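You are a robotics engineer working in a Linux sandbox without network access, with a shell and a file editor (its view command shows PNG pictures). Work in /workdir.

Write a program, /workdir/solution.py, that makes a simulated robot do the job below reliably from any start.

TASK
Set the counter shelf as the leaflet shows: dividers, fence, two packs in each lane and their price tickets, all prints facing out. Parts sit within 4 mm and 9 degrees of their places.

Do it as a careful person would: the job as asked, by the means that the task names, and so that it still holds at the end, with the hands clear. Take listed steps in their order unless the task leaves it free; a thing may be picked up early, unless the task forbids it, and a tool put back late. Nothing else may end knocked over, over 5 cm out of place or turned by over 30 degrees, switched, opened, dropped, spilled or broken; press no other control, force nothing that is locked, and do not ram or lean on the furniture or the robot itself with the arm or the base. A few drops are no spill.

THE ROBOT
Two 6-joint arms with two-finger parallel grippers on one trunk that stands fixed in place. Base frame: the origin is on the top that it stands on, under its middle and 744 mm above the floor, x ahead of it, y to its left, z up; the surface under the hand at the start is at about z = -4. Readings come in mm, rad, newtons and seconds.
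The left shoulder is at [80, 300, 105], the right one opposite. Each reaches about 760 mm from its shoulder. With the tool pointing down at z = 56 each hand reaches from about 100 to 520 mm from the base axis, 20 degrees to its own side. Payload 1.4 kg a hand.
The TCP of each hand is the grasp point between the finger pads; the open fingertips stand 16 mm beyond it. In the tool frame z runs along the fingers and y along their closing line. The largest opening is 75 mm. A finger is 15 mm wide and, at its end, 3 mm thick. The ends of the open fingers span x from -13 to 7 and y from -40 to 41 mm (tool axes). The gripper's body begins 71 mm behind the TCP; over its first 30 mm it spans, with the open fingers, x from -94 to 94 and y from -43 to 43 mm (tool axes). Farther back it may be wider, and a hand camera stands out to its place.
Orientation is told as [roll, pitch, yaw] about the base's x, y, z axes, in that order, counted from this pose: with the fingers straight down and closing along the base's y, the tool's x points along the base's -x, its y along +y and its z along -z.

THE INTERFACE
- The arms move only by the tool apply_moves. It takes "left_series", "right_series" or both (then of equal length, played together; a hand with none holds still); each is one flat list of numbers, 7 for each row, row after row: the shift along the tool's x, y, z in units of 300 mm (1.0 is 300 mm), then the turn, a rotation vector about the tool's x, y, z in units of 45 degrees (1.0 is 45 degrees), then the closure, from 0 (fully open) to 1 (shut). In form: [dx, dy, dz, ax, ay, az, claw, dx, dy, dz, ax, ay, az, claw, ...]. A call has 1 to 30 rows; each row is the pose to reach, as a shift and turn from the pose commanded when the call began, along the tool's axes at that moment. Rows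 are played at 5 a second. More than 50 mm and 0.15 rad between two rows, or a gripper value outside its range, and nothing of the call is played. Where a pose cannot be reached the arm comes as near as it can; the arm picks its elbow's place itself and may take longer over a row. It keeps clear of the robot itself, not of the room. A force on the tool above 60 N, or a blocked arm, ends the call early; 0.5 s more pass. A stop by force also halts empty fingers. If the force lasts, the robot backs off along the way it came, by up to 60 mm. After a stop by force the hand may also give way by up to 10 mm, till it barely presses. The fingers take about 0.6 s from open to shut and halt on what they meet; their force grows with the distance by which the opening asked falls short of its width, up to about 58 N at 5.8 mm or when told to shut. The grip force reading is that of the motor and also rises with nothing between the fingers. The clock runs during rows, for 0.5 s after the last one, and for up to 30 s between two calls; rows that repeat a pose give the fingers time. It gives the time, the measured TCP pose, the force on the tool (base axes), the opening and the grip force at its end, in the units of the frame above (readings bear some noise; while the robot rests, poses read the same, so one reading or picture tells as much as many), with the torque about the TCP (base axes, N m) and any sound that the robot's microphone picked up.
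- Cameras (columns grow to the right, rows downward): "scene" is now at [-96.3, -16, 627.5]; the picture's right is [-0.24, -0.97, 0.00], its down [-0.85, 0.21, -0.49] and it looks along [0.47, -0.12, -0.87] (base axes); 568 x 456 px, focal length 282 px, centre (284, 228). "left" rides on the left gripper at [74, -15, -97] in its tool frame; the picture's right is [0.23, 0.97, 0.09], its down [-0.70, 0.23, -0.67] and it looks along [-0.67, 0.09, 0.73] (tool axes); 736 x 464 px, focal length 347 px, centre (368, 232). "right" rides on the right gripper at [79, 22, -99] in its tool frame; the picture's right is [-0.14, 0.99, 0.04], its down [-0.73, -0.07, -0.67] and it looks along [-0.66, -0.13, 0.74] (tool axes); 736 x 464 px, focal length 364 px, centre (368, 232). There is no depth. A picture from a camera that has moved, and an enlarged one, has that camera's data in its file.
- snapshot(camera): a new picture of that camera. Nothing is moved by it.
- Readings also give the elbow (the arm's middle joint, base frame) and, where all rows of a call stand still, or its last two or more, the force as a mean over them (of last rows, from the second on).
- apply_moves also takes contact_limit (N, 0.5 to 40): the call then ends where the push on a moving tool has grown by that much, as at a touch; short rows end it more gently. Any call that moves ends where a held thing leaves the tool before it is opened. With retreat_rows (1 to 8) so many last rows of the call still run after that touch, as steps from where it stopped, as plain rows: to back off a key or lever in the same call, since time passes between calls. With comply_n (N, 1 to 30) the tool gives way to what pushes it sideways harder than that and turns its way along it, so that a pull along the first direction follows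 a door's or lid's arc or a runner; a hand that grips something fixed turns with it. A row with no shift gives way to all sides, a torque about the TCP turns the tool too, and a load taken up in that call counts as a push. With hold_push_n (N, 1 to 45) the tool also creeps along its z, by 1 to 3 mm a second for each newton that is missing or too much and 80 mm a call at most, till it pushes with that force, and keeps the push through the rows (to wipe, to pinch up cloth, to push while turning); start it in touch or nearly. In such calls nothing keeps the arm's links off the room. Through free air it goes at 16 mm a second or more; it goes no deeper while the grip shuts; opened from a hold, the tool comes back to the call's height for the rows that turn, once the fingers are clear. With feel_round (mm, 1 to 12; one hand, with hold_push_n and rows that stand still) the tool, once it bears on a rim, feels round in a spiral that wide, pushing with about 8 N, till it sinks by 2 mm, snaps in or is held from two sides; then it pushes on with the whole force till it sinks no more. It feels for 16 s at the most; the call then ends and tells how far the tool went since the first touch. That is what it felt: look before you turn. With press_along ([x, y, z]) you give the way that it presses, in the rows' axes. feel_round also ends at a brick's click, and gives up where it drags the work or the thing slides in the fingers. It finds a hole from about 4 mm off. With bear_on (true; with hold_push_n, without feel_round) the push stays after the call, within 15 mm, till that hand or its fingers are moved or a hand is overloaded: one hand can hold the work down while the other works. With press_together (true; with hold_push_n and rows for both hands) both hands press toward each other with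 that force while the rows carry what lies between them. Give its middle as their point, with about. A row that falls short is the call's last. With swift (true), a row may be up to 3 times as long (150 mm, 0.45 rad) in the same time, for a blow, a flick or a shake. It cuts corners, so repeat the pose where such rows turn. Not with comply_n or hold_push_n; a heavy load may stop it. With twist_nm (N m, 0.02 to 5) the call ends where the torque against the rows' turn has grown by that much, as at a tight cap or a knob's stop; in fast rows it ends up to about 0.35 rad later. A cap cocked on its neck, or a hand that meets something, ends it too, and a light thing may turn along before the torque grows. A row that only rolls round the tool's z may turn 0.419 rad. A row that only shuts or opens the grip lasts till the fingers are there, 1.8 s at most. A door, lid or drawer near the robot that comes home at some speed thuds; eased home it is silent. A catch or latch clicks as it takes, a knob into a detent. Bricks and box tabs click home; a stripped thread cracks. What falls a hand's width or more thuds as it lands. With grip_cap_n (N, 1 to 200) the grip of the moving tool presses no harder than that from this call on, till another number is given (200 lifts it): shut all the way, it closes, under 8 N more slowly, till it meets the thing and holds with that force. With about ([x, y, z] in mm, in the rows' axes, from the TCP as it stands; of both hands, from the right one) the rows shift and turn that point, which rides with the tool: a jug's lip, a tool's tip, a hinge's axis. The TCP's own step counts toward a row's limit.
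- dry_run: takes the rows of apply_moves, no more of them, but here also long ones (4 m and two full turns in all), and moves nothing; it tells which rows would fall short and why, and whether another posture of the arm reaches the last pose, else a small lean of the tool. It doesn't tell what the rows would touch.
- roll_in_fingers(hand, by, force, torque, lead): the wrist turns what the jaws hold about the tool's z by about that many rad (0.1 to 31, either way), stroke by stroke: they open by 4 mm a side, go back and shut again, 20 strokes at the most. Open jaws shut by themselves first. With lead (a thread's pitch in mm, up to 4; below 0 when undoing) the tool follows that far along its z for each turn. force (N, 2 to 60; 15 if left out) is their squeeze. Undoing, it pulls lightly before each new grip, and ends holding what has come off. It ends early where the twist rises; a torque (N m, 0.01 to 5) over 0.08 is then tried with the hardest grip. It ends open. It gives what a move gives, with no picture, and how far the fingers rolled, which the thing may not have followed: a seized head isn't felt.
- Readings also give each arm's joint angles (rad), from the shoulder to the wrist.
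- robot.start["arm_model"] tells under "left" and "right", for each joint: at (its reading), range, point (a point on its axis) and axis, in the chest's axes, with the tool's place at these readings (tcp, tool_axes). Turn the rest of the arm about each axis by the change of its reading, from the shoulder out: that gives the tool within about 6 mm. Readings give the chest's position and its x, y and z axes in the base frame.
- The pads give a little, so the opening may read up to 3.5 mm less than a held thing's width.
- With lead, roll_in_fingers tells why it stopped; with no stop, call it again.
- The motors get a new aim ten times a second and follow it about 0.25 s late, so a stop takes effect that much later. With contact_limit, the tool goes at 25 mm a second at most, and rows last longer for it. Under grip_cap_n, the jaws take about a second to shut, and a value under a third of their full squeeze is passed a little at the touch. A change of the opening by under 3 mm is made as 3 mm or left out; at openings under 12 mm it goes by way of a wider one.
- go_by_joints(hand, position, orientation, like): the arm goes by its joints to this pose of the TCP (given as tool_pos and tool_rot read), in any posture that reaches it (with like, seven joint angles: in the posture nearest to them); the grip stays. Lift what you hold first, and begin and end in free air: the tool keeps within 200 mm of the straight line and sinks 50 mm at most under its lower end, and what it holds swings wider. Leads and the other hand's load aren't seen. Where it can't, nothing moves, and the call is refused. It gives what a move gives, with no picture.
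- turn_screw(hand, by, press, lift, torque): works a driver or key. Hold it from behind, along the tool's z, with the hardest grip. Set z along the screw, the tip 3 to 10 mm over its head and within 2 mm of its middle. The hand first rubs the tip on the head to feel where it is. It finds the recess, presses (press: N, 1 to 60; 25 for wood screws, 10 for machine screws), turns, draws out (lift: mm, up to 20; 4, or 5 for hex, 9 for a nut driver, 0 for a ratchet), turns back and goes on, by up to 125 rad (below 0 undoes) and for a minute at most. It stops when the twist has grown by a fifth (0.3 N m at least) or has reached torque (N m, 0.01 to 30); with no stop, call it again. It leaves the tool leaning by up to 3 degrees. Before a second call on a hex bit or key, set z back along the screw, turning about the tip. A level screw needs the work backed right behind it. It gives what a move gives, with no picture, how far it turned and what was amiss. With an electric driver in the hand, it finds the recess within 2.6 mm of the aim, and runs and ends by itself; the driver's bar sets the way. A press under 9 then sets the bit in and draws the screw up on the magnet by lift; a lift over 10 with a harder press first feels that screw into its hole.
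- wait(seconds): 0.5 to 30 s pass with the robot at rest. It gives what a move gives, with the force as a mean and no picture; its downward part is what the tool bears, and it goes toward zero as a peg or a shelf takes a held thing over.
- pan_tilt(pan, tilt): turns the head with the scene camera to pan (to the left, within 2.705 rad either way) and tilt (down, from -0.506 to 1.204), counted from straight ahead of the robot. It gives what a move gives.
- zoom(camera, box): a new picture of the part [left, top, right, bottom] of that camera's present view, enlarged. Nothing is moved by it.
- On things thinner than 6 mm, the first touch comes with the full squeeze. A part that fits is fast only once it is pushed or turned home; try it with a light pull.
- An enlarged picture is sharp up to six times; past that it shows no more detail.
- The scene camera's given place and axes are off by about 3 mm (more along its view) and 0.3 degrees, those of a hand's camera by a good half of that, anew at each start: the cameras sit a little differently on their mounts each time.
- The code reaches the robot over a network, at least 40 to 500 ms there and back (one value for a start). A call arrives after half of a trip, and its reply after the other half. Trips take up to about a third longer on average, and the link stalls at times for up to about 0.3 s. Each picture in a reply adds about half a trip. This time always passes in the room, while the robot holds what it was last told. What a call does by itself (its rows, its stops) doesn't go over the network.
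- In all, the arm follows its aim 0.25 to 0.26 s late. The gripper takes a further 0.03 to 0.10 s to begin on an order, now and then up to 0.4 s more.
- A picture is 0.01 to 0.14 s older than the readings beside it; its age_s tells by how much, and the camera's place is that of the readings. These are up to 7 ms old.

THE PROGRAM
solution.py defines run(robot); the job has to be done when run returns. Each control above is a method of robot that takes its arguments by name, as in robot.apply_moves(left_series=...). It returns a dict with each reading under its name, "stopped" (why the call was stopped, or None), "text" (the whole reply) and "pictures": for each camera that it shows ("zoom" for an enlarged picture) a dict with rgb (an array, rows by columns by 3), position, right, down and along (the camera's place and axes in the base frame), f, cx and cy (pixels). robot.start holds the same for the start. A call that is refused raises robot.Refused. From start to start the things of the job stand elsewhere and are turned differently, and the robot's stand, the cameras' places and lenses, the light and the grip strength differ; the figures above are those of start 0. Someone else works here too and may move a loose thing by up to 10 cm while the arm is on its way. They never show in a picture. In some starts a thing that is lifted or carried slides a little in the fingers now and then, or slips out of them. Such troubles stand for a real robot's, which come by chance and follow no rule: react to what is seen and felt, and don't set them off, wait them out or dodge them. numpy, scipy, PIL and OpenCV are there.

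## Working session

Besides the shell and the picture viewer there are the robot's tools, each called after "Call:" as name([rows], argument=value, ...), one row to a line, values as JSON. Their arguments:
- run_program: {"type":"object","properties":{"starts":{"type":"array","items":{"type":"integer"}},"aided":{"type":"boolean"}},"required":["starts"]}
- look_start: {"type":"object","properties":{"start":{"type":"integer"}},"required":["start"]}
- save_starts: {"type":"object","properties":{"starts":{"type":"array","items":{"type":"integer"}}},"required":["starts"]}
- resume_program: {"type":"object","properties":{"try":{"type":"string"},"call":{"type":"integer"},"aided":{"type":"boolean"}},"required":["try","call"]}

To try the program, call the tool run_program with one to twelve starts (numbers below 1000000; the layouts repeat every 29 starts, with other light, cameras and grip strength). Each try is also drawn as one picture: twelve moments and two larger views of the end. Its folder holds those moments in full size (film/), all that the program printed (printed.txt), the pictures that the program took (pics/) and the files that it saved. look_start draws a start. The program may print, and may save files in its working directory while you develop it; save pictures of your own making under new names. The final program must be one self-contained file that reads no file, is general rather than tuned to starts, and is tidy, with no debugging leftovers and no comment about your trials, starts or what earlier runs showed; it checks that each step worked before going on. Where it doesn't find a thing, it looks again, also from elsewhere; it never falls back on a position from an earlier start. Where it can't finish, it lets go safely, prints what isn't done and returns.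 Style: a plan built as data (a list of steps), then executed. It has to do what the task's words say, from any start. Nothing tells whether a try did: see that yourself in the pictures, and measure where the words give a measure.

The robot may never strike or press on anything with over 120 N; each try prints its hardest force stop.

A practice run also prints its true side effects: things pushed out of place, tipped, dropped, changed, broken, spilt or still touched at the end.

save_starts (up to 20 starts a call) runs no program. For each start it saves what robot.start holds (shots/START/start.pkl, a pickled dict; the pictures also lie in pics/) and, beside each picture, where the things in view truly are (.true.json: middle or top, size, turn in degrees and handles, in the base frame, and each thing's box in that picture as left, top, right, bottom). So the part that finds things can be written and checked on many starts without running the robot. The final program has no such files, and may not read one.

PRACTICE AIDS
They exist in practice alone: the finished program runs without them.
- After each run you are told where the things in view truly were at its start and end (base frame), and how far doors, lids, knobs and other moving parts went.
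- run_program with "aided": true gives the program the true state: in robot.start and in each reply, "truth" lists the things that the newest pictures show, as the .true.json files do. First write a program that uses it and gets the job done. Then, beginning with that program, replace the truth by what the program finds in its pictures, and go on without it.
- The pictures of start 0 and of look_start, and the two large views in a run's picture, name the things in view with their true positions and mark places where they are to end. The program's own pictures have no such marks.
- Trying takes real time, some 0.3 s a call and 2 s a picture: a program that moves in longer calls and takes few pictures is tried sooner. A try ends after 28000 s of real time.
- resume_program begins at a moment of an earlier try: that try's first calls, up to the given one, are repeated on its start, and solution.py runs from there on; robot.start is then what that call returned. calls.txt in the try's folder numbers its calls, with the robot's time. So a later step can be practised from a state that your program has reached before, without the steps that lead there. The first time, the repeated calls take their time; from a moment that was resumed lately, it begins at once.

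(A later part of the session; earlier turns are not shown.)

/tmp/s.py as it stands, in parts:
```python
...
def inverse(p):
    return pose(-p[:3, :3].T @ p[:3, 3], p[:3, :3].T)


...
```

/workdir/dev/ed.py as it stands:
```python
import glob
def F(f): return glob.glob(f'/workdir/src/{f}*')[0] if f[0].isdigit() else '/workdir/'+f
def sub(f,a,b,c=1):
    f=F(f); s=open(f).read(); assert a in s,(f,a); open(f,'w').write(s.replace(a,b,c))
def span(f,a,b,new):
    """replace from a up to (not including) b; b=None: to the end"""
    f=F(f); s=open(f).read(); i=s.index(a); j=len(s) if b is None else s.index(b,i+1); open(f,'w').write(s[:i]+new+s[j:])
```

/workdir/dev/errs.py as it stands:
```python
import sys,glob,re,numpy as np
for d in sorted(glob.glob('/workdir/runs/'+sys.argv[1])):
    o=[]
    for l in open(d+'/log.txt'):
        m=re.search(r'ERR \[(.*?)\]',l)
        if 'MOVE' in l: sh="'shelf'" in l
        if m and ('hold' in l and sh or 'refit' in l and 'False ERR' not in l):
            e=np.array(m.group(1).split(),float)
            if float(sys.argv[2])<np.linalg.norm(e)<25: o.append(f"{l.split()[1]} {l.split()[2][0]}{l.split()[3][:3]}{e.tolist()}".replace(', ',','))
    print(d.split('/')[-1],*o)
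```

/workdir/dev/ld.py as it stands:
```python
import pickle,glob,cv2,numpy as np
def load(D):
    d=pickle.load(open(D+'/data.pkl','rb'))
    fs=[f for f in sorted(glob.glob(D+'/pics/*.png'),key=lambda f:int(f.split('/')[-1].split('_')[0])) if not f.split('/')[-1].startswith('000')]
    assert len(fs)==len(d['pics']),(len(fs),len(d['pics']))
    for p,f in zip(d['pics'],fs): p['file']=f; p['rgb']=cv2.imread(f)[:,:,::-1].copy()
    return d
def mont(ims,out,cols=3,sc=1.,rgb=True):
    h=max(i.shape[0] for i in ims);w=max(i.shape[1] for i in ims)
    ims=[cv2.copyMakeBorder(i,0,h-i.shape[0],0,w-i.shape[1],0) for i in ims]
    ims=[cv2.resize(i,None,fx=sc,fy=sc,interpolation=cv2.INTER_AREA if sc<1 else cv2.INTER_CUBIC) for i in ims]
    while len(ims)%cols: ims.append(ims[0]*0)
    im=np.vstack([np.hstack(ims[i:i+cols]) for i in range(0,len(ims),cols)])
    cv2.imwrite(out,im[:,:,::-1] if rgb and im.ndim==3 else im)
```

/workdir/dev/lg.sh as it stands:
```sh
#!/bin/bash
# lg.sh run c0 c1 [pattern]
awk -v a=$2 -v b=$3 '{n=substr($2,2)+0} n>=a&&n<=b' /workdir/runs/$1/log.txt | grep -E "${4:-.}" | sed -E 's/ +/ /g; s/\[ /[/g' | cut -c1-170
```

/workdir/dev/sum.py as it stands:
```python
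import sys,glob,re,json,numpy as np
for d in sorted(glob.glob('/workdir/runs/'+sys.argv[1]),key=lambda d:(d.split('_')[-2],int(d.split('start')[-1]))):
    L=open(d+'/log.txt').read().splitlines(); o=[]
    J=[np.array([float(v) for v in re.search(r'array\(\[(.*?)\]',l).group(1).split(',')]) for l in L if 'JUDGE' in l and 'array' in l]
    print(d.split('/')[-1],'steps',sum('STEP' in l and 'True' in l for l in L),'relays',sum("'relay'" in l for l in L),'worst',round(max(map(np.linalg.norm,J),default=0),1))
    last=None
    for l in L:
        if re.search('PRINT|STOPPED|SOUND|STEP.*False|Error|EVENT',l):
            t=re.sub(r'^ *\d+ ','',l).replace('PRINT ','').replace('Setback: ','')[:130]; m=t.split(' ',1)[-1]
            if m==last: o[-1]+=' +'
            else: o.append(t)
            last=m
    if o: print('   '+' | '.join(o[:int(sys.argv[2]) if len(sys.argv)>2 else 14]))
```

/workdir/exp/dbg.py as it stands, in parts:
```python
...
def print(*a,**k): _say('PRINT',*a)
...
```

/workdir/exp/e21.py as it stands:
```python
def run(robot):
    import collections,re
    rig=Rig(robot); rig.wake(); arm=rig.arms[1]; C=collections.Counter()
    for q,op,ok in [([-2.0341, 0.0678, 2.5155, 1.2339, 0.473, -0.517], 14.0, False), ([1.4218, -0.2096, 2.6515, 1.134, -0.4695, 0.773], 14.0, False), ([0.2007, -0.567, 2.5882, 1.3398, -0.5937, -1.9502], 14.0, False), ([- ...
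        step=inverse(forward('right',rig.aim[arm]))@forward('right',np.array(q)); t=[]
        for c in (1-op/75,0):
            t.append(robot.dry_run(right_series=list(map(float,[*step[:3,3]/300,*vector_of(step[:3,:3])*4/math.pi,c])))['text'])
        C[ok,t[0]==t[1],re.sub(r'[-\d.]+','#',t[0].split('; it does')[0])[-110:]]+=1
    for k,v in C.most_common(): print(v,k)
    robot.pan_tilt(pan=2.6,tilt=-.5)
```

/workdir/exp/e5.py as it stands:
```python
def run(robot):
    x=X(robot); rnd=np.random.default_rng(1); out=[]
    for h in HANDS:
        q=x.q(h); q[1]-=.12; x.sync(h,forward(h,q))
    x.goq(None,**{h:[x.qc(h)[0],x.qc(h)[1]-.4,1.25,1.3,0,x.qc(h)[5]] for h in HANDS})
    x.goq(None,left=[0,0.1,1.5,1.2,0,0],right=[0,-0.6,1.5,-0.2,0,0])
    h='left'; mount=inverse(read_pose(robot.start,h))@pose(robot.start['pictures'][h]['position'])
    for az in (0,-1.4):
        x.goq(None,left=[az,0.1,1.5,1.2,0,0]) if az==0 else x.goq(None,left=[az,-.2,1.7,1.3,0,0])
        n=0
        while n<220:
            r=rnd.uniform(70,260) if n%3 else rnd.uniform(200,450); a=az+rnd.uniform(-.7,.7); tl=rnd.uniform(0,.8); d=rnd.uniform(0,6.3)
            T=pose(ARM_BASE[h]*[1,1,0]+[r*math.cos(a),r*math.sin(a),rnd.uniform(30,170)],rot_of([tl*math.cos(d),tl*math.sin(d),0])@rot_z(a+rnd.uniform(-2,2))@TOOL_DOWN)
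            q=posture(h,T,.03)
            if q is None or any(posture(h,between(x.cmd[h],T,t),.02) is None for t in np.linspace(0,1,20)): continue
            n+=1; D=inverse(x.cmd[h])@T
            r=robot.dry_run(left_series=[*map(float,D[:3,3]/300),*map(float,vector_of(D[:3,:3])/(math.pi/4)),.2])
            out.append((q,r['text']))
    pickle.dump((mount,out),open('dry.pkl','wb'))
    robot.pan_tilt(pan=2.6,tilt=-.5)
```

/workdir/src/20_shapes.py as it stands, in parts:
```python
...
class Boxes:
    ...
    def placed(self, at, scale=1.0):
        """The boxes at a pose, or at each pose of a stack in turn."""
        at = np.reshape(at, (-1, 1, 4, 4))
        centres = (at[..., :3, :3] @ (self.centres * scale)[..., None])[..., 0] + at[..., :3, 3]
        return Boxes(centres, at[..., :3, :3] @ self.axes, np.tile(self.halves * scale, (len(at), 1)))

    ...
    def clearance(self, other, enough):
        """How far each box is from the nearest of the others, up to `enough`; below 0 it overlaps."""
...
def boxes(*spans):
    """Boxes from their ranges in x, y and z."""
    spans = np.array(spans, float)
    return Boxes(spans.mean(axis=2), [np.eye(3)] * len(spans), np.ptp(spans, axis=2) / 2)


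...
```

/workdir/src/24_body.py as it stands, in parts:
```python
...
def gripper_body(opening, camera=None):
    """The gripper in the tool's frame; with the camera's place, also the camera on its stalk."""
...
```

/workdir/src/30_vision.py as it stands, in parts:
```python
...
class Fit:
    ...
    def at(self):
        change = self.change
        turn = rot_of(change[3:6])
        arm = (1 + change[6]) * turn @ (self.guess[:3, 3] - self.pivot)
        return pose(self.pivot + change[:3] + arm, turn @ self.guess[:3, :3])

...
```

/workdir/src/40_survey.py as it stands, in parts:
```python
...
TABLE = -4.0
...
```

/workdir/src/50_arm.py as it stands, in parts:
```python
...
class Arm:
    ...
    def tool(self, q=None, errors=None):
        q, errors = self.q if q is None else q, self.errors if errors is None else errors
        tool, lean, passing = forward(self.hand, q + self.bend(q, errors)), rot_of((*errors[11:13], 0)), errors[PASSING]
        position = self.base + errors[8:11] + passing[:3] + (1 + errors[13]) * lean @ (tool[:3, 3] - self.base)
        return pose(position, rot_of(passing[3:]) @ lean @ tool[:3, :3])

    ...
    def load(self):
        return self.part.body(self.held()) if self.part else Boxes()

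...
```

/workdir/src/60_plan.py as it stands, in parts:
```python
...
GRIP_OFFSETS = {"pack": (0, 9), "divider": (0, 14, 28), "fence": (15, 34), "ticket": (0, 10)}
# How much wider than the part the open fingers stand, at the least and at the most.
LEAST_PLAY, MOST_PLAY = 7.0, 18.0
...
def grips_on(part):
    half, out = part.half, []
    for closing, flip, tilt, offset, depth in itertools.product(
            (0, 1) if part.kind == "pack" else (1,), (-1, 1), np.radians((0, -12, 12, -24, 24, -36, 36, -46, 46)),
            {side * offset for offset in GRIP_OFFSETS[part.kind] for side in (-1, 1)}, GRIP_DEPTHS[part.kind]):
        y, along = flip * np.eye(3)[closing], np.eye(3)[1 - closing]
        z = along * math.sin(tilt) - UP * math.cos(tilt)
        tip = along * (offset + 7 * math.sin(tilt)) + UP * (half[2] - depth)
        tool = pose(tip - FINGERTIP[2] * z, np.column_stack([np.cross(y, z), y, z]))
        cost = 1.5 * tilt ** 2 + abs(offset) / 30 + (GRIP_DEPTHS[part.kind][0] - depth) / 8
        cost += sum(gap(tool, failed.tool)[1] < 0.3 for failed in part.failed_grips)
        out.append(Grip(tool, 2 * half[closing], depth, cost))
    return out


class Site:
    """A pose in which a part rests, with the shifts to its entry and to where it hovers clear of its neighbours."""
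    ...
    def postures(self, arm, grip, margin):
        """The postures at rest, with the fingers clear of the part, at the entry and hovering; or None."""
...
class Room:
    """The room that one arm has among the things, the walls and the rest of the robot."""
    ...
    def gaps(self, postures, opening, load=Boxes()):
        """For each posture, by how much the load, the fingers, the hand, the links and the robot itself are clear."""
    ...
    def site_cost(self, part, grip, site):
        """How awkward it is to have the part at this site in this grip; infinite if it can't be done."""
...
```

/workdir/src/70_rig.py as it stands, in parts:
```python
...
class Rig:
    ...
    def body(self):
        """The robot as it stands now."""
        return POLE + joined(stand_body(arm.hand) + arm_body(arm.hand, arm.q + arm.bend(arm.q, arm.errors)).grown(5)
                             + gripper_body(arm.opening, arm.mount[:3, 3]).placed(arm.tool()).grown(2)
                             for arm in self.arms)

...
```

Call:
run_program(starts=[0,4,7,14], aided=true)

```text
start 0: the program ran to its end; ended at 1786 s after 1708 calls; force stops 0; side effects: none; picture: runs/031_start0/film.png
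truly, at the start (base frame, mm): counter shelf middle [297.0, -155.0, 56.0], turned 176.0 degrees; shelf divider middle [192.0, 202.0, 23.0], turned -93.0 degrees; shelf divider middle [203.0, 166.0, 23.0], turned -94.0 degrees; shelf divider middle [196.0, 133.0, 23.0], turned -89.0 degrees; front fence middle [140.0, -96.0, 17.0], turned -94.0 degrees; tape pack middle [251.0, -270.0, 33.0], turned 116.0 degrees; tape pack middle [66.0, 111.0, 33.0], turned 29.0 degrees; crayon box middle [-25.0, -228.0, 40.0], turned 33.0 degrees; crayon box middle [410.0, -415.0, 40.0], turned 101.0 degrees; yellow price ticket middle [147.0, -311.0, 17.0], turned -98.0 degrees; chalk box middle [231.0, 269.0, 36.0], turned -44.0 degrees; chalk box middle [66.0, -142.0, 36.0], turned 41.0 degrees; glue stick pack middle [293.0, 123.0, 38.0], turned 116.0 degrees; glue stick pack middle [198.0, -506.0, 38.0], turned 161.0 degrees; orange price ticket middle [176.0, -322.0, 17.0], turned 86.0 degrees; tester sign middle [433.0, 383.0, 53.0], turned -94.0 degrees
truly, at the end (base frame, mm): counter shelf middle [297.0, -156.0, 56.0], turned 176.0 degrees; shelf divider middle [231.0, -174.0, 33.0], turned 176.0 degrees; shelf divider middle [296.0, -178.0, 33.0], turned 176.0 degrees; front fence middle [298.0, -130.0, 27.0], turned 176.0 degrees; tape pack middle [390.0, -202.0, 48.0], turned 175.0 degrees; tape pack middle [392.0, -162.0, 48.0], turned 177.0 degrees; red price ticket middle [396.0, -107.0, 27.0], turned 177.0 degrees; crayon box middle [330.0, -156.0, 55.0], turned 178.0 degrees; crayon box middle [327.0, -199.0, 55.0], turned -178.0 degrees; yellow price ticket middle [147.0, -311.0, 17.0], turned -98.0 degrees; chalk box middle [263.0, -196.0, 51.0], turned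 177.0 degrees; chalk box middle [265.0, -154.0, 51.0], turned 176.0 degrees; blue price ticket middle [268.0, -99.0, 27.0], turned 176.0 degrees; glue stick pack middle [202.0, -151.0, 53.0], turned 177.0 degrees; glue stick pack middle [199.0, -192.0, 53.0], turned 176.0 degrees; orange price ticket middle [204.0, -95.0, 27.0], turned 176.0 degrees
cpu 114 calls 1704
judge 14 ['divider ([63.5, 1.9, 1.4], 0.0, 0)', 'yellow ticket ([170.8, 220.8, -9.1], 86.0, 0)']

start 4: the program ran to its end; ended at 1843 s after 1369 calls; force stops 0; side effects: none; picture: runs/031_start4/film.png
truly, at the start (base frame, mm): counter shelf middle [329.0, 58.0, 68.0], turned 88.0 degrees; shelf divider middle [243.0, 346.0, 30.0], turned -93.0 degrees; shelf divider middle [233.0, 309.0, 30.0], turned -85.0 degrees; front fence middle [197.0, 83.0, 24.0], turned -93.0 degrees; tape pack middle [420.0, 305.0, 41.0], turned 124.0 degrees; tape pack middle [155.0, 464.0, 41.0], turned 147.0 degrees; red price ticket middle [248.0, -215.0, 24.0], turned -90.0 degrees; crayon box middle [433.0, -117.0, 50.0], turned 124.0 degrees; crayon box middle [348.0, -212.0, 50.0], turned -14.0 degrees; yellow price ticket middle [242.0, -137.0, 24.0], turned -93.0 degrees; chalk box middle [337.0, 316.0, 45.0], turned -97.0 degrees; chalk box middle [459.0, 168.0, 45.0], turned 29.0 degrees; blue price ticket middle [186.0, -220.0, 24.0], turned 87.0 degrees; glue stick pack middle [136.0, -59.0, 48.0], turned 86.0 degrees; glue stick pack middle [219.0, -66.0, 48.0], turned -8.0 degrees; orange price ticket middle [190.0, -134.0, 24.0], turned 87.0 degrees
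truly, at the end (base frame, mm): counter shelf middle [329.0, 58.0, 68.0], turned 88.0 degrees; shelf divider middle [302.0, -14.0, 41.0], turned -92.0 degrees; shelf divider middle [305.0, 59.0, 41.0], turned -93.0 degrees; shelf divider middle [308.0, 132.0, 41.0], turned -92.0 degrees; front fence middle [360.0, 56.0, 35.0], turned -92.0 degrees; tape pack middle [322.0, -52.0, 58.0], turned 88.0 degrees; tape pack middle [277.0, -49.0, 58.0], turned 88.0 degrees; red price ticket middle [388.0, -54.0, 35.0], turned 88.0 degrees; crayon box middle [281.0, 23.0, 67.0], turned 88.0 degrees; crayon box middle [329.0, 23.0, 67.0], turned 89.0 degrees; yellow price ticket middle [391.0, 19.0, 35.0], turned 88.0 degrees; chalk box middle [331.0, 95.0, 63.0], turned 88.0 degrees; chalk box middle [283.0, 96.0, 63.0], turned 87.0 degrees; blue price ticket middle [394.0, 92.0, 35.0], turned 88.0 degrees; glue stick pack middle [287.0, 170.0, 65.0], turned 87.0 degrees; glue stick pack middle [333.0, 167.0, 65.0], turned 88.0 degrees
cpu 105 calls 1365
judge 15 ['orange ticket None']

start 7: the program ran to its end; ended at 1462 s after 915 calls; force stops 0; side effects: none; picture: runs/031_start7/film.png
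truly, at the start (base frame, mm): counter shelf middle [325.0, -63.0, 63.0], turned -79.0 degrees; shelf divider middle [171.0, 179.0, 26.0], turned -79.0 degrees; shelf divider middle [206.0, 141.0, 26.0], turned -76.0 degrees; shelf divider middle [199.0, 115.0, 26.0], turned -80.0 degrees; front fence middle [217.0, -115.0, 19.0], turned -82.0 degrees; tape pack middle [429.0, 35.0, 36.0], turned 113.0 degrees; tape pack middle [623.0, -364.0, 36.0], turned 11.0 degrees; red price ticket middle [295.0, -305.0, 19.0], turned -80.0 degrees; crayon box middle [408.0, 153.0, 45.0], turned -106.0 degrees; yellow price ticket middle [309.0, -389.0, 19.0], turned 100.0 degrees; chalk box middle [86.0, 158.0, 41.0], turned 94.0 degrees; chalk box middle [296.0, 135.0, 41.0], turned 23.0 degrees; blue price ticket middle [279.0, -400.0, 19.0], turned 82.0 degrees; glue stick pack middle [315.0, 328.0, 43.0], turned 71.0 degrees; glue stick pack middle [439.0, -458.0, 43.0], turned -67.0 degrees; orange price ticket middle [262.0, -304.0, 19.0], turned -75.0 degrees
truly, at the end (base frame, mm): counter shelf middle [325.0, -63.0, 63.0], turned -79.0 degrees; shelf divider middle [362.0, -129.0, 36.0], turned -79.0 degrees; shelf divider middle [349.0, -58.0, 36.0], turned -79.0 degrees; shelf divider middle [333.0, 13.0, 36.0], turned -79.0 degrees; front fence middle [296.0, -69.0, 30.0], turned -79.0 degrees; tape pack middle [305.0, 44.0, 53.0], turned -80.0 degrees; tape pack middle [350.0, 52.0, 53.0], turned -78.0 degrees; red price ticket middle [243.0, 31.0, 30.0], turned -79.0 degrees; crayon box middle [321.0, -27.0, 62.0], turned -79.0 degrees; crayon box middle [363.0, -18.0, 62.0], turned -79.0 degrees; yellow price ticket middle [257.0, -39.0, 30.0], turned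 -79.0 degrees; chalk box middle [333.0, -98.0, 58.0], turned -79.0 degrees; chalk box middle [378.0, -89.0, 58.0], turned -79.0 degrees; blue price ticket middle [271.0, -110.0, 30.0], turned -79.0 degrees; glue stick pack middle [346.0, -168.0, 60.0], turned -80.0 degrees; glue stick pack middle [391.0, -160.0, 60.0], turned -79.0 degrees
cpu 97 calls 911
judge 15 ['orange ticket None']

start 14: the program ran to its end; ended at 1626 s after 1237 calls; force stops 0; side effects: none; picture: runs/031_start14/film.png
truly, at the start (base frame, mm): counter shelf middle [275.0, -391.0, 55.0], turned -115.0 degrees; shelf divider middle [199.0, -138.0, 21.0], turned -99.0 degrees; shelf divider middle [196.0, -168.0, 21.0], turned -101.0 degrees; shelf divider middle [187.0, -216.0, 21.0], turned -99.0 degrees; front fence middle [118.0, -423.0, 15.0], turned -99.0 degrees; tape pack middle [176.0, -793.0, 30.0], turned -77.0 degrees; tape pack middle [-11.0, -653.0, 30.0], turned 94.0 degrees; red price ticket middle [90.0, -642.0, 15.0], turned -99.0 degrees; crayon box middle [487.0, -232.0, 38.0], turned -10.0 degrees; crayon box middle [295.0, -40.0, 38.0], turned 123.0 degrees; yellow price ticket middle [104.0, -720.0, 15.0], turned -98.0 degrees; chalk box middle [14.0, -492.0, 34.0], turned 55.0 degrees; chalk box middle [230.0, -724.0, 34.0], turned -18.0 degrees; blue price ticket middle [124.0, -727.0, 15.0], turned 81.0 degrees; glue stick pack middle [94.0, -60.0, 36.0], turned 49.0 degrees; glue stick pack middle [367.0, -217.0, 36.0], turned -80.0 degrees
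truly, at the end (base frame, mm): counter shelf middle [275.0, -392.0, 55.0], turned -115.0 degrees; shelf divider middle [267.0, -462.0, 30.0], turned -116.0 degrees; shelf divider middle [324.0, -340.0, 30.0], turned -115.0 degrees; shelf divider middle [295.0, -401.0, 30.0], turned -115.0 degrees; front fence middle [250.0, -380.0, 24.0], turned -115.0 degrees; tape pack middle [318.0, -302.0, 46.0], turned -115.0 degrees; tape pack middle [357.0, -319.0, 46.0], turned -115.0 degrees; red price ticket middle [266.0, -277.0, 24.0], turned -115.0 degrees; crayon box middle [291.0, -363.0, 54.0], turned -115.0 degrees; crayon box middle [328.0, -380.0, 54.0], turned -115.0 degrees; yellow price ticket middle [238.0, -337.0, 24.0], turned -115.0 degrees; chalk box middle [299.0, -440.0, 50.0], turned -115.0 degrees; chalk box middle [261.0, -422.0, 50.0], turned -115.0 degrees; blue price ticket middle [209.0, -397.0, 24.0], turned -115.0 degrees; glue stick pack middle [233.0, -483.0, 52.0], turned -115.0 degrees; glue stick pack middle [271.0, -500.0, 52.0], turned -115.0 degrees
cpu 95 calls 1233
judge 15 ['orange ticket None']
```

```bash
cd /workdir; cat /tmp/p2.txt; echo; python dev/sum.py '031*'; python dev/errs.py '031*' 2.4; grep JUDGE runs/031_start0/log.txt | head -4
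```

```text
<0 clear yellow ticket>0 yellow ticket 0 [ 154. -315.] take ['[ 25   6 -10  29  19][3 0 0 0 0]', 'ok2'] put ['ok15', 'ok23'] 274
[0:1 22s] [1:3 42s] [2:4 31s] [3:4 36s] [4:4 25s] [5:5 27s] [6:3 22s] [7:3 29s] [8:4 28s] [9:2 19s] [10:2 23s] [11:5 28s] [12:4 24s] [13:4 24s] [14:4 25s] [15:4 18s] [16:3 39s] [17:4 28s] [18:6 36s] <19 clear orange pack>19 orange pack 0 [ 442. -157.] take ['[ 23 -15  -2  55  46][3 0 3 0 0]', '[26 -1 15 55 46][3 0 0 0 0]'] put ['-', 'ok30'] 204
[19:1 24s] [20:1 22s] [21:4 28s] [22:6 32s] [23:4 30s] [24:2 17s] [25:6 29s] [26:3 24s] [27:2 19s] [28:2 22s] 
031_start0 steps 15 relays 12 worst 279.3
   c1245 no way is found to bring the yellow ticket to its place. + + + + | c1271 STEP ticket yellow False | c1530 no way is found to bring the yellow ticket to its place. | c1550 the right arm: it fell short. + + + | c1609 STEP ticket yellow False | c1630 the right arm: it fell short. + + + + | c1697 STEP ticket yellow False | c1704 Not done: yellow ticket (tickets).
031_start4 steps 16 relays 3 worst 2.8
   c303 the hand's camera doesn't find the shelf. + | c616 the yellow pack faces the other way. | c1249 the right arm can't reach. + + | c1365 The shelf is set as the leaflet shows.
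031_start7 steps 16 relays 3 worst 2.6
   c911 The shelf is set as the leaflet shows.
031_start14 steps 16 relays 4 worst 2.2
   c1233 The shelf is set as the leaflet shows.
031_start0 c1231 htic[-1.9,0.5,-1.5]
031_start14 c279 hdiv[-0.1,-2.4,0.0] c1049 hpac[1.4,2.1,-0.5]
031_start4
031_start7
  1781 c1707 JUDGE divider (array([63.5,  1.9,  1.4]), 0.0, 0) False
  1781 c1707 JUDGE divider (array([-0.5,  1.9,  1.4]), 0.0, 0) True
  1781 c1707 JUDGE divider (array([0.5, 2.4, 1.4]), 0.0, 0) True
  1781 c1707 JUDGE fence (array([0.8, 0.9, 0.9]), 0.0, 0) True
```

```bash
cd /workdir && dev/lg.sh 031_start0 1500 1700 'MOVE|PRINT|STOP' | head -30; cat dev/m.py; ls runs/031_start0/pics | tail -40 | head -30; cat dev/p3.py dev/p4.py
```

```text
 1588 c1530 MOVE yellow ticket None
 1588 c1530 PRINT Setback: no way is found to bring the yellow ticket to its place.
 1596 c1545 MOVE yellow ticket ('right', 'relay', 11.4, [154.0, -316.0], [256.0, -16.0], 'z', [-0.59, -0.0, -0.81], 'y', [0.0, 1.0, 0.0])
 1608 c1550 PRINT Setback: the right arm: it fell short.
 1610 c1564 MOVE yellow ticket ('right', 'relay', 12.4, [154.0, -316.0], [272.0, 0.0], 'z', [-0.59, -0.0, -0.81], 'y', [0.0, 1.0, 0.0])
 1618 c1569 PRINT Setback: the right arm: it fell short.
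 1629 c1585 MOVE yellow ticket ('right', 'relay', 13.4, [154.0, -316.0], [256.0, -16.0], 'z', [-0.59, -0.0, -0.81], 'y', [0.0, 1.0, 0.0])
 1638 c1586 PRINT Setback: the right arm: it fell short.
 1643 c1601 MOVE yellow ticket ('right', 'relay', 14.4, [154.0, -316.0], [256.0, -16.0], 'z', [-0.59, -0.0, -0.81], 'y', [0.0, 1.0, 0.0])
 1655 c1606 PRINT Setback: the right arm: it fell short.
 1682 c1628 MOVE yellow ticket ('right', 'relay', 15.5, [154.0, -316.0], [256.0, -16.0], 'z', [-0.59, -0.0, -0.81], 'y', [0.0, 1.0, 0.0])
 1695 c1630 PRINT Setback: the right arm: it fell short.
 1700 c1645 MOVE yellow ticket ('right', 'relay', 16.5, [154.0, -316.0], [256.0, -16.0], 'z', [-0.59, -0.0, -0.81], 'y', [0.0, 1.0, 0.0])
 1713 c1650 PRINT Setback: the right arm: it fell short.
 1715 c1658 MOVE yellow ticket ('right', 'relay', 17.5, [154.0, -315.0], [272.0, 0.0], 'z', [-0.59, -0.0, -0.81], 'y', [0.0, 1.0, 0.0])
 1719 c1659 PRINT Setback: the right arm: it fell short.
 1724 c1672 MOVE yellow ticket ('right', 'relay', 18.5, [154.0, -315.0], [256.0, -16.0], 'z', [-0.59, -0.0, -0.81], 'y', [0.0, 1.0, 0.0])
 1736 c1677 PRINT Setback: the right arm: it fell short.
 1747 c1691 MOVE yellow ticket ('right', 'relay', 19.5, [154.0, -315.0], [256.0, -16.0], 'z', [-0.59, -0.0, -0.81], 'y', [0.0, 1.0, 0.0])
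 1759 c1696 PRINT Setback: the right arm: it fell short.
import sys,glob; sys.path.insert(0,'/workdir/dev')
from ld import *
D=glob.glob('/workdir/runs/'+sys.argv[1])[0]; cols=int(sys.argv[2]); sc=float(sys.argv[3]); fs=[]
for n in sys.argv[4:]:
    if '_start' in n: D=glob.glob('/workdir/runs/'+n)[0]
    else: fs+=sorted(glob.glob(f'{D}/f{int(n):03d}*.jpg' if n.isdigit() else f'{D}/{n}'))
ims=[cv2.imread(f) for f in fs]
for i,f in zip(ims,fs): cv2.putText(i,f.split('start')[-1],(4,18),0,.6,(0,0,255),2)
mont(ims,'/workdir/v/a.png',cols,sc,False)
886_zoom.json
886_zoom.png
887_scene.json
887_scene.png
889_right.json
889_right.png
925_zoom.json
925_zoom.png
927_right.json
927_right.png
929_right.json
929_right.png
931_right.json
931_right.png
935_zoom.json
935_zoom.png
937_zoom.json
937_zoom.png
938_right.json
938_right.png
941_zoom.json
941_zoom.png
942_right.json
942_right.png
948_zoom.json
948_zoom.png
949_right.json
949_right.png
951_zoom.json
951_zoom.png
from p1 import *
ims=[]
for s,kind,col in [(0,'ticket','yellow'),(0,'pack','yellow'),(4,'fence',None),(11,'fence',None)]:
    W,arms=setup(s); v=sview(s,'A')
    p=min((p for p in W.parts if (p.kind,p.colour)==(kind,col)),key=lambda p:p.at[0,3])
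    w=cropv(v,p.at[:3,3],170,480); im=w.rgb.copy()
    wire(w,W.clutter,im,(0,255,255)); wire(w,bodies(W.parts),im)
    ims.append(im)
mont(ims,'v/a.png',2)
from p1 import *
for s in (4,11):
    W,arms=setup(s); plan=build_plan(W.lanes)
    for st,p in zip(plan[:3],W.parts): p.seat=st.seat(p); W.move_shelf(W.shelf.at)
    p=W.parts[3]; src=Site(W,p,p.at); TG=[Site(W,p,W.shelf.at@plan[3].seat(p)@t) for t in p.likenesses]
    print(s,[(str(t),apply(inverse(p.at),t.at[:3,3])[:2].round().tolist()) for t in W.loose if t.kind=='pack' and gap(t.at,p.at)[0]<190])
    for a in arms:
        r=Room(W,a,[p]); o=[]
        for g in grips_on(p):
            Q=src.postures(a,g,.05)
            if Q is None: continue
            G=gripper_body(11,a.mount[:3,3]).placed(a.tool(Q[0])); c=[(G.clearance(t.body(),30).min(),str(t),G.clearance(t.body(),30).argmin()) for t in W.known if t is not p]
            o.append((min(c),g.tool[0,3].round(),round(g.tool[0,2],2),g.tool[1,1],[round(r.site_cost(p,g,t),1) for t in [src]+TG]))
        for e in sorted(o,key=lambda e:-e[0][0])[:5]: print('  ',a.hand,round(e[0][0]),*e[0][1:],*e[1:])
```

View /workdir/runs/031_start0/film.png

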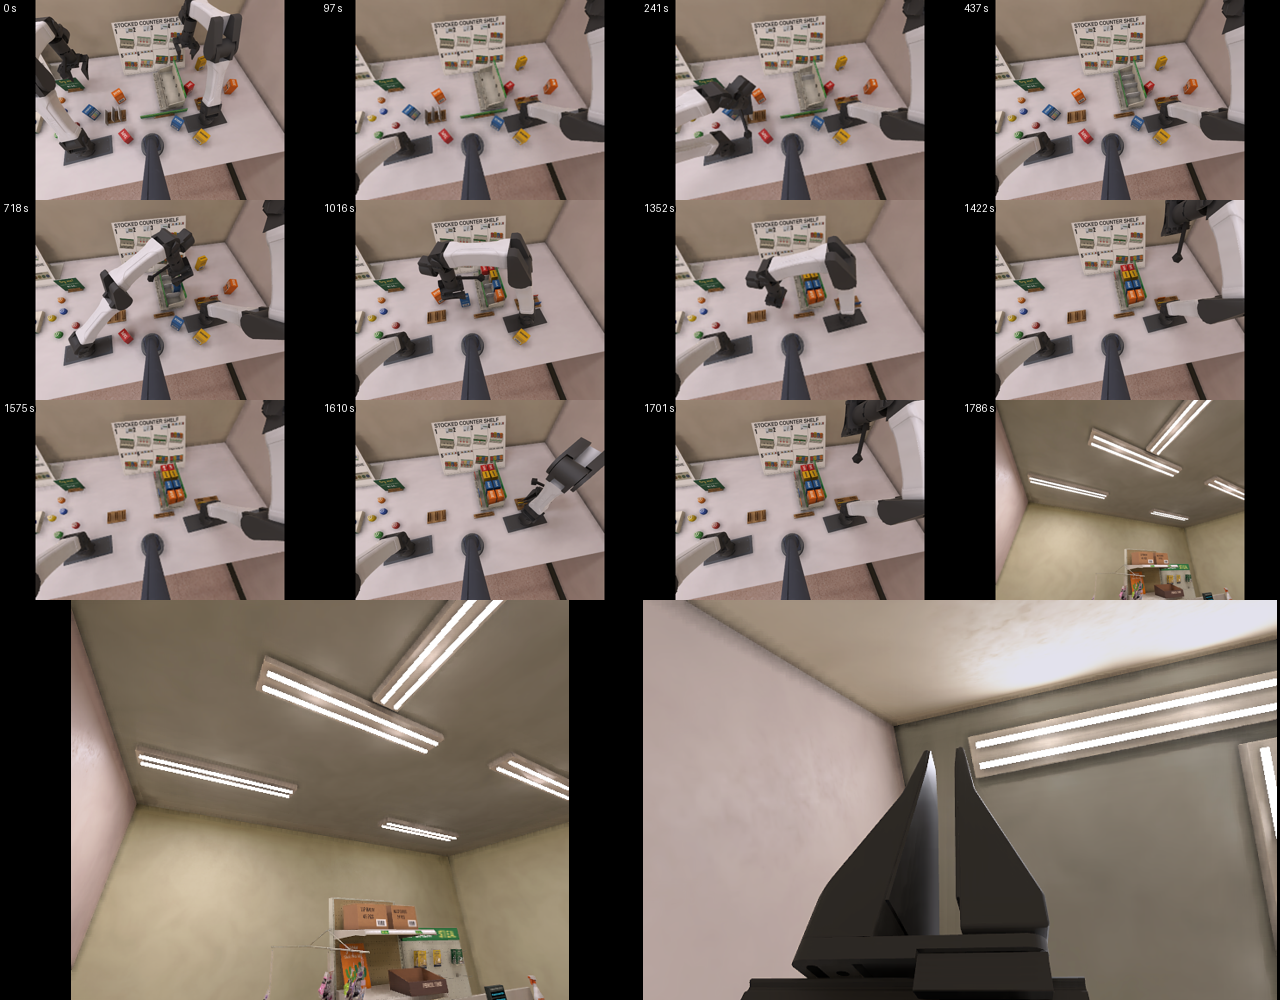

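```bash
cd /workdir && cat > dev/rp.py <<'EOF'
import sys,pickle,glob
def replies(run):
    f=open(glob.glob('/workdir/runs/'+run)[0]+'/replies.pkl','rb'); out={}
    while True:
        try: e=pickle.load(f)
        except EOFError: return out
        out[e[0]]=e
if __name__=='__main__':
    R=replies(sys.argv[1])
    for c in sys.argv[2:]:
        e=R[int(c)]; print(c,e[1],[l[:420] for l in e[3]['text'].splitlines() if not l.startswith(('left_','right_','chest','head','time'))], e[3].get('right_joint angles'),e[3].get('left_joint angles'))
EOF
python dev/rp.py 031_start0 1549 1550 1586 1630; dev/lg.sh 031_start0 1545 1553
```

```text
1549 snapshot ['taken'] None None
1550 apply_moves ["right hand out of reach, approached as far as the arm can: row 4 (row 4: the arm would meet the robot's body; short by 4.0 mm and 0.017 rad)", "right joints allow a turn about the tool's z of: [0.0, -0.349]"] [-1.169, -0.08, 0.0, 2.484, 1.288, 1.299, 0.393] [-0.014, -0.6, 0.0, 1.496, -0.188, 1.553, 0.024]
1586 apply_moves ["right hand out of reach, approached as far as the arm can: row 19 (row 19: the arm would meet the robot's body; short by 4.0 mm and 0.035 rad)", "right joints allow a turn about the tool's z of: [0.175, -0.349]"] [-1.162, -0.127, 0.0, 2.443, 1.33, 1.311, 0.377] [-0.014, -0.6, 0.0, 1.496, -0.188, 1.553, 0.024]
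1630 apply_moves ["right hand out of reach, approached as far as the arm can: row 3 (row 3: the arm would meet the robot's body; short by 4.0 mm and 0.0 rad)", "right joints allow a turn about the tool's z of: [0.175, -0.349]"] [-1.168, -0.133, 0.0, 2.443, 1.37, 1.285, 0.414] [0.033, -0.597, 0.0, 1.497, -0.194, 1.587, -0.019]
 1596 c1545 MOVE yellow ticket ('right', 'relay', 11.4, [154.0, -316.0], [256.0, -16.0], 'z', [-0.59, -0.0, -0.81], 'y', [0.0, 1.0, 0.0])
 1607 c1548 open 10.5 11.0 0.1
 1607 c1549 locate r True s0.95/42 [-0.7 0.4 0.5 0. -0. -0. ]
 1607 c1549 refit yellow ticket True #246 s0.95/42 [-0.3 0.2 0.3 -0. -0. -0.1] front 1.3 False ERR [0.9 -0.8 -0.1] t0
 1608 c1550 glide 4 off [0.3 0.4 2.5] trim [-0.1 -0.1 0.3]
 1608 c1550 PRINT Setback: the right arm: it fell short.
 1610 c1551 glide 11 off [0.2 -0.6 -30.9] trim [-0.1 -0.1 0.3]
```

```bash
cd /workdir && ls runs/031_start0/state*; cat > dev/st.py <<'EOF'
from lib import *
import pickle
def unplain(o,memo):
    if isinstance(o,dict) and '__c' in o:
        if o['__id'] in memo: return memo[o['__id']]
        x=object.__new__(globals()[o['__c']]); memo[o['__id']]=x
        for k,v in o.items():
            if not k.startswith('__'): setattr(x,k,unplain(v,memo))
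        return x
    if isinstance(o,list): return [unplain(v,memo) for v in o]
    return o
def state(path):
    W,arms,parts,a=unplain(pickle.load(open(path,'rb')),{})
    for x in arms: x.is_allowed=lambda a,q:True
    return W,arms,parts,a
def limits(W,arm,p,site,grips):
    r=Room(W,arm,[p]); o=[]
    named=[(str(t),t.body()) for t in W.known if t is not p]+[('clutter',W.clutter),('pillars',r.pillars),('table',boxes([(-150, 1000), (-1500, 1500), (-60, TABLE)])),('walls',W.walls)]
    for g in grips:
        Q=site.postures(arm,g,.05)
        if Q is None: continue
        G=gripper_body(g.width+LEAST_PLAY,arm.mount[:3,3]).placed([arm.tool(q) for q in Q]); n=len(G)//4
        c=min((round(float(G.clearance(b,30).min())),t,divmod(int(G.clearance(b,30).argmin()),n)) for t,b in named)
        gp=r.gaps(Q,g.width+LEAST_PLAY,p.body(inverse(g.tool))); gp[:3,0]=60
        o.append((gp.min(),gp.min(0).round(),c,g.tool[:3,3].round(),round(math.degrees(math.acos(-g.tool[2,2]))),g.tool[:3,2].round(1),g.tool[:3,1].round(),round(r.site_cost(p,g,site),1)))
    for e in sorted(o,key=lambda e:-e[0])[:6]: print('  ',arm.hand,*e[1:])
EOF
PYTHONPATH=dev python - <<'EOF'
from ed import *
sub('60','''(-1, 1), np.radians((0, -12, 12, -24, 24, -36, 36, -46, 46)),
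''','''(-1, 1), {*GRIP_TILTS, *-GRIP_TILTS},
''')
sub('60','''# How much wider''','''GRIP_TILTS = np.radians((0, 10, 20, 28, 35, 41, 46, 52))
# How much wider''')
EOF
cat > dev/g3.py <<'EOF'
from st import *
for f in sorted(glob.glob('runs/031_start0/state*'))[::5]:
    W,arms,parts,a=state(f); p=parts[0]; print(f,[(str(t),t.at[:2,3].round().tolist()) for t in W.loose])
    for arm in arms: limits(W,arm,p,Site(W,p,p.at),grips_on(p))
EOF
python dev/g3.py
```

```text
runs/031_start0/state204.pkl
runs/031_start0/state205.pkl
runs/031_start0/state206.pkl
runs/031_start0/state207.pkl
runs/031_start0/state208.pkl
runs/031_start0/state244.pkl
runs/031_start0/state204.pkl [('orange ticket', [183.0, -326.0]), ('yellow ticket', [154.0, -316.0]), ('blue ticket', [133.0, -399.0])]
   left [ 20.   1. -11.  20.  -8.] (-8, 'pillars', (0, 18)) [-16.   0.  14.] 46 [ 0.7  0.  -0.7] [0. 1. 0.] inf
   left [ 19.   2. -11.  21.  -9.] (-8, 'pillars', (0, 18)) [-6.  0. 13.] 52 [ 0.8  0.  -0.6] [0. 1. 0.] inf
   left [ 20.   3. -11.  22.  -7.] (-8, 'shelf', (0, 22)) [-16.   0.  10.] 52 [ 0.8  0.  -0.6] [0. 1. 0.] inf
   left [ 20.   3. -11.  22.  -7.] (-8, 'shelf', (0, 22)) [-16.   0.  13.] 52 [ 0.8  0.  -0.6] [0. 1. 0.] inf
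   left [ 20.   1. -12.  20.  -8.] (-9, 'pillars', (0, 18)) [-16.   0.  11.] 46 [ 0.7  0.  -0.7] [0. 1. 0.] inf
   left [ 20.   2. -12.  20.  -9.] (-9, 'pillars', (0, 18)) [-6.  0. 10.] 52 [ 0.8  0.  -0.6] [0. 1. 0.] inf
   right [17.  1.  4. 55.  1.] (1, 'blue ticket', (0, 10)) [14.  0. 17.] 28 [-0.5 -0.  -0.9] [0. 1. 0.] 4.9
   right [17. -1.  4. 55.  1.] (-1, 'blue ticket', (0, 14)) [14.  0. 14.] 28 [-0.5 -0.  -0.9] [0. 1. 0.] inf
   right [16.  4. -2. 55. -0.] (1, 'pillars', (0, 18)) [13.  0. 18.] 20 [-0.3 -0.  -0.9] [0. 1. 0.] inf
   right [16.  4. -2. 55. -0.] (1, 'pillars', (0, 18)) [13.  0. 15.] 20 [-0.3 -0.  -0.9] [0. 1. 0.] inf
   right [17. -1. -2. 55. -4.] (-1, 'blue ticket', (0, 14)) [ 4.  0. 14.] 28 [-0.5 -0.  -0.9] [0. 1. 0.] inf
   right [17.  2. -2. 55. -4.] (1, 'pillars', (2, 18)) [ 4.  0. 17.] 28 [-0.5 -0.  -0.9] [0. 1. 0.] inf
runs/031_start0/state244.pkl [('yellow ticket', [154.0, -316.0])]
   left [ 20.   1. -11.  20.  -8.] (-8, 'pillars', (0, 18)) [-16.   0.  14.] 46 [ 0.7  0.  -0.7] [0. 1. 0.] inf
   left [ 19.   2. -11.  21.  -9.] (-8, 'pillars', (0, 18)) [-6.  0. 13.] 52 [ 0.8  0.  -0.6] [0. 1. 0.] inf
   left [ 19.   3. -11.  22.  -7.] (-8, 'shelf', (0, 22)) [-16.   0.  10.] 52 [ 0.8  0.  -0.6] [0. 1. 0.] inf
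   left [ 19.   3. -11.  23.  -7.] (-8, 'shelf', (0, 22)) [-16.   0.  13.] 52 [ 0.8  0.  -0.6] [0. 1. 0.] inf
   left [ 20.   1. -12.  20.  -9.] (-9, 'pillars', (0, 18)) [-16.   0.  11.] 46 [ 0.7  0.  -0.7] [0. 1. 0.] inf
   left [ 19.   2. -12.  20.  -9.] (-9, 'pillars', (0, 18)) [-6.  0. 10.] 52 [ 0.8  0.  -0.6] [0. 1. 0.] inf
   right [17.  3.  9. 41.  2.] (3, 'clutter', (0, 3)) [15.  0. 16.] 35 [-0.6 -0.  -0.8] [0. 1. 0.] 3.4
   right [16.  4.  4. 55.  1.] (4, 'clutter', (0, 0)) [14.  0. 17.] 28 [-0.5 -0.  -0.9] [0. 1. 0.] 3.8
   right [16.  2.  4. 55.  1.] (2, 'clutter', (0, 3)) [14.  0. 14.] 28 [-0.5 -0.  -0.9] [0. 1. 0.] 4.6
   right [17.  0.  9. 38.  2.] (0, 'clutter', (0, 3)) [15.  0. 13.] 35 [-0.6 -0.  -0.8] [0. 1. 0.] 4.8
   right [15.  4. -2. 55. -0.] (1, 'pillars', (1, 18)) [13.  0. 18.] 20 [-0.3 -0.  -0.9] [0. 1. 0.] inf
   right [15.  4. -2. 55. -0.] (1, 'pillars', (1, 18)) [13.  0. 15.] 20 [-0.3 -0.  -0.9] [0. 1. 0.] inf
```

```bash
cd /workdir && grep -rhoE "(out of reach|fall short|falls short|would fall)[^\"]{0,400}" runs/*/printed.txt runs/*/calls.txt runs/*/*.txt 2>/dev/null | sort | uniq | awk 'length>150' | head -8; python - <<'EOF'
import sys; sys.path.insert(0,'dev')
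from rp import *
n=0
for run in ['031_start0']:
    for c,e in replies(run).items():
        t=e[3]['text']
        if 'short' in t and (e[1]!='dry_run' or n<3):
            n+=e[1]=='dry_run'; print(c,e[1],len(e[2].get('right_series',e[2].get('left_series')))//7,[l[:400] for l in t.splitlines() if 'short' in l])
EOF
dev/lg.sh 031_start4 285 330 | head -50
```

```text
would fall short: row 1, 2 (row 1: joint 4 at its end (1 is at the shoulder); short by 24.0 mm and 0.0 rad; no clear posture reaches the last pose from here)', 'left hand would fall short': 'row 1, 2 (row 1: joint 4 at its end (1 is at the shoulder); short by 24.0 mm and 0.0 rad; no clear posture reaches the last pose from here)', 'truth': [{'name': 'counter shelf', 'centre': [373.0, 41.0, 59.0], 'size': [2
88 dry_run 9 ["left hand would fall short: row 9 (row 9: the arm would meet the robot's body; short by 11.0 mm and 0.0 rad; no clear posture reaches the last pose from here; it does with the tool turned by [0.157, 0.192, 0.052] rad about the base axes)"]
89 dry_run 9 ["left hand would fall short: row 9 (row 9: the arm would meet the robot's body; short by 7.0 mm and 0.0 rad; no clear posture reaches the last pose from here; it does with the tool turned by [0.244, 0.017, 0.105] rad about the base axes)"]
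90 dry_run 9 ['right hand would fall short: row 5, 6, 7, 8, 9 (row 5: the arm would meet the other arm; short by 85.0 mm and 0.052 rad; no clear posture reaches the last pose from here)']
1550 apply_moves 13 ["right hand out of reach, approached as far as the arm can: row 4 (row 4: the arm would meet the robot's body; short by 4.0 mm and 0.017 rad)"]
1551 apply_moves 20 ["right hand out of reach, approached as far as the arm can: row 2 (row 2: the arm would meet the robot's body; short by 4.0 mm and 0.035 rad)"]
1569 apply_moves 13 ["right hand out of reach, approached as far as the arm can: row 2 (row 2: the arm would meet the robot's body; short by 6.0 mm and 0.017 rad)"]
1586 apply_moves 19 ["right hand out of reach, approached as far as the arm can: row 19 (row 19: the arm would meet the robot's body; short by 4.0 mm and 0.035 rad)"]
1606 apply_moves 13 ["right hand out of reach, approached as far as the arm can: row 2 (row 2: the arm would meet the robot's body; short by 3.0 mm and 0.017 rad)"]
1630 apply_moves 3 ["right hand out of reach, approached as far as the arm can: row 3 (row 3: the arm would meet the robot's body; short by 4.0 mm and 0.0 rad)"]
1650 apply_moves 13 ["right hand out of reach, approached as far as the arm can: row 6 (row 6: the arm would meet the robot's body; short by 4.0 mm and 0.017 rad)"]
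1651 apply_moves 20 ["right hand out of reach, approached as far as the arm can: row 2 (row 2: the arm would meet the robot's body; short by 3.0 mm and 0.017 rad)"]
1659 apply_moves 1 ["right hand out of reach, approached as far as the arm can: row 1 (row 1: the arm would meet the robot's body; short by 9.0 mm and 0.017 rad)"]
1677 apply_moves 13 ["right hand out of reach, approached as far as the arm can: row 4 (row 4: the arm would meet the robot's body; short by 5.0 mm and 0.017 rad)"]
1696 apply_moves 13 ["right hand out of reach, approached as far as the arm can: row 4 (row 4: the arm would meet the robot's body; short by 5.0 mm and 0.017 rad)"]
1697 apply_moves 20 ["right hand out of reach, approached as far as the arm can: row 2 (row 2: the arm would meet the robot's body; short by 3.0 mm and 0.017 rad)"]
 238 c285 locate l True s0.62/531 [0.5 0.2 -0.5 0.2 0.1 -0. ]
 238 c285 refit divider True #28 s0.56/87 [0.3 0.2 0.2 -0. -0. -0.1] front 0.0 False ERR [0.2 0.1 0.7] t0
 242 c286 glide 7 off [1.2 -0.1 -0.5] trim [0.6 0. 0.4]
 242 c287 locate l True s0.59/351 [0.4 0.2 -0.2 -0.1 -0. 0. ]
 242 c287 refit divider True #29 s0.53/101 [-0.1 -0. 0. -0. -0. -0.1] front 0.0 False ERR [0.2 0.1 0.7] t0
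 244 c288 open 0 3.6 34.4
 248 c289 glide 7 off [-0.1 -0.3 -1.1] trim [0.1 0.1 0.5]
 253 c294 locate l True s0.72/687 [-0.5 -1.2 -0.5 0.2 0.1 -0.1]
 253 c294 shelf l True #30 s0.78/479 [-0.2 -0.4 -0.3 0. 0. -0. ]
 253 c294 part [True, None] [1.5 0.2 -0.1 0.1 0.8 0.1]
 253 c294 hold divider [2.6 0.2 -0.5 0.1 0.8 0.1] foot [15.5 19.6 53.6 -1. -0.1 -0.3] ERR [-0.5 -0.6 -0.9] t1 F [0.0, 1.4, 0.6]
 258 c295 glide 8 off [0.4 1.4 -0. ] trim [0.1 0.2 0.8]
 258 c297 locate l True s0.73/659 [-0.5 0.5 0. 0.2 0.1 -0. ]
 258 c297 shelf l True #31 s0.76/509 [-0.3 0.5 -0.2 0.1 0. -0. ]
 258 c297 part [True, None] [1.5 0.2 -0.2 0.1 0.8 0.1]
 258 c297 hold divider [2.6 0.3 -0.6 0.1 0.9 0.1] foot [0.6 0.9 38.1 0. 0.1 -0.1] ERR [-0.1 -0.3 -1.3] t1 F [-2.5, 2.8, -1.8]
 263 c298 glide 4 off [-0.8 0.4 -0.8] trim [0. -0.4 0.9]
 266 c299 glide 4 off [-0.2 -0. 0.7] trim [0. -0.4 0.9]
 270 c300 glide 5 off [1.1 0.1 -0. ] trim [0. -0.4 0.9]
 273 c301 glide 4 off [0.1 -0.5 1.1] trim [0. -0.4 0.9]
 273 c303 locate l False #32 s0.39/100 [-0.6 1. 0.2 0. -0. 0.1]
 273 c303 shelf l False #33 s0.38/38 [-0. 0. 0. -0. 0. 0.]
 273 c303 hold divider [2.6 0.3 -0.6 0.1 0.9 0.1] foot [0.1 -0.6 0. -0.2 -0.1 -0.1] ERR [-0.4 -0.7 -1.1] t1 F [-2.1, 2.0, -1.9]
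 273 c303 PRINT Setback: the hand's camera doesn't find the shelf.
 279 c304 glide 13 off [-0.6 -0.4 0.2] trim [0. -0.4 0.9]
 283 c307 MOVE divider ('left', 'shelf', 1.4, None, [319.0, 130.0], 'z', [0.0, 0.0, -1.0], 'y', [0.0, 1.0, 0.0])
 286 c310 locate l True s0.73/676 [-0.5 -0.1 -0.4 0.3 0.2 -0.1]
 286 c310 shelf l True #35 s0.77/482 [-0.2 0. -0.3 0.1 0. -0. ]
 286 c310 part [True, None] [1.5 0.2 -0.3 0.1 1. 0.1]
 286 c310 hold divider [2.6 0.2 -0.7 0.1 1. 0.1] foot [17.7 15.3 52. -1.2 -0.1 -0.3] ERR [0.2 -0.5 -1.5] t1 F [-4.7, 2.3, -1.8]
 290 c311 glide 7 off [0.1 0. 0.4] trim [0. -0.4 0.9]
 290 c313 locate l True s0.73/652 [0. -0.1 0.4 -0. 0. 0.1]
 290 c313 shelf l True #36 s0.77/504 [0.1 -0. 0.2 -0. 0. 0.1]
 290 c313 part [None, None] [1.5 0.2 -0.3 0.1 1. 0.1]
 290 c313 hold divider [2.6 0.2 -0.7 0.1 1. 0.1] foot [-0.1 0.1 38.1 -0.1 0. -0.1] ERR [0.2 -0.4 -1.4] t1 F [0.1, -0.5, 0.1]
 295 c314 glide 4 off [0.2 1. -0.1] trim [0. -0.4 0.8]
 298 c315 glide 4 off [-1. -0.2 0.9] trim [0. -0.4 0.8]
 302 c316 glide 5 off [0.5 -0.6 1.3] trim [0. -0.4 0.8]
 305 c317 glide 5 off [0.3 -0.3 1.3] trim [0. -0.4 0.8]
 305 c319 locate l True s0.46/94 [0.3 0. 0.3 0. -0. -0. ]
 305 c319 shelf l False #37 s0.32/38 [0. -0. 0. -0. 0. -0.]
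 305 c319 hold divider [2.6 0.2 -0.7 0.1 1. 0.1] foot [0.2 -0.3 0.2 0.1 -0.1 -0.1] ERR [-0.2 0.3 -1. ] t1 F [-2.5, 1.7, -1.6]
 305 c319 PRINT Setback: the hand's camera doesn't find the shelf.
 311 c320 glide 13 off [-0.1 -0.5 -0.8] trim [0. -0.4 0.8]
 315 c323 MOVE divider ('left', 'shelf', 1.4, None, [319.0, 130.0], 'z', [0.0, 0.0, -1.0], 'y', [0.0, 1.0, 0.0])
 318 c326 locate l True s0.73/674 [-0.6 -0.2 -0.6 0.3 0.1 -0.1]
 318 c326 shelf l True #39 s0.77/484 [-0.3 0. -0.4 0.1 0. -0. ]
 318 c326 part [True, None] [1.6 0.2 -0.3 0.2 1.1 0.1]
 318 c326 hold divider [2.6 0.2 -0.7 0.2 1.1 0.1] foot [19. 15.1 51.7 -1.7 -0.7 -0.3] ERR [0.1 -0.7 -0.9] t2 F [-1.0, 0.6, 0.7]
 323 c327 glide 8 off [-0.1 0.8 0.4] trim [0. -0.4 0.8]
```

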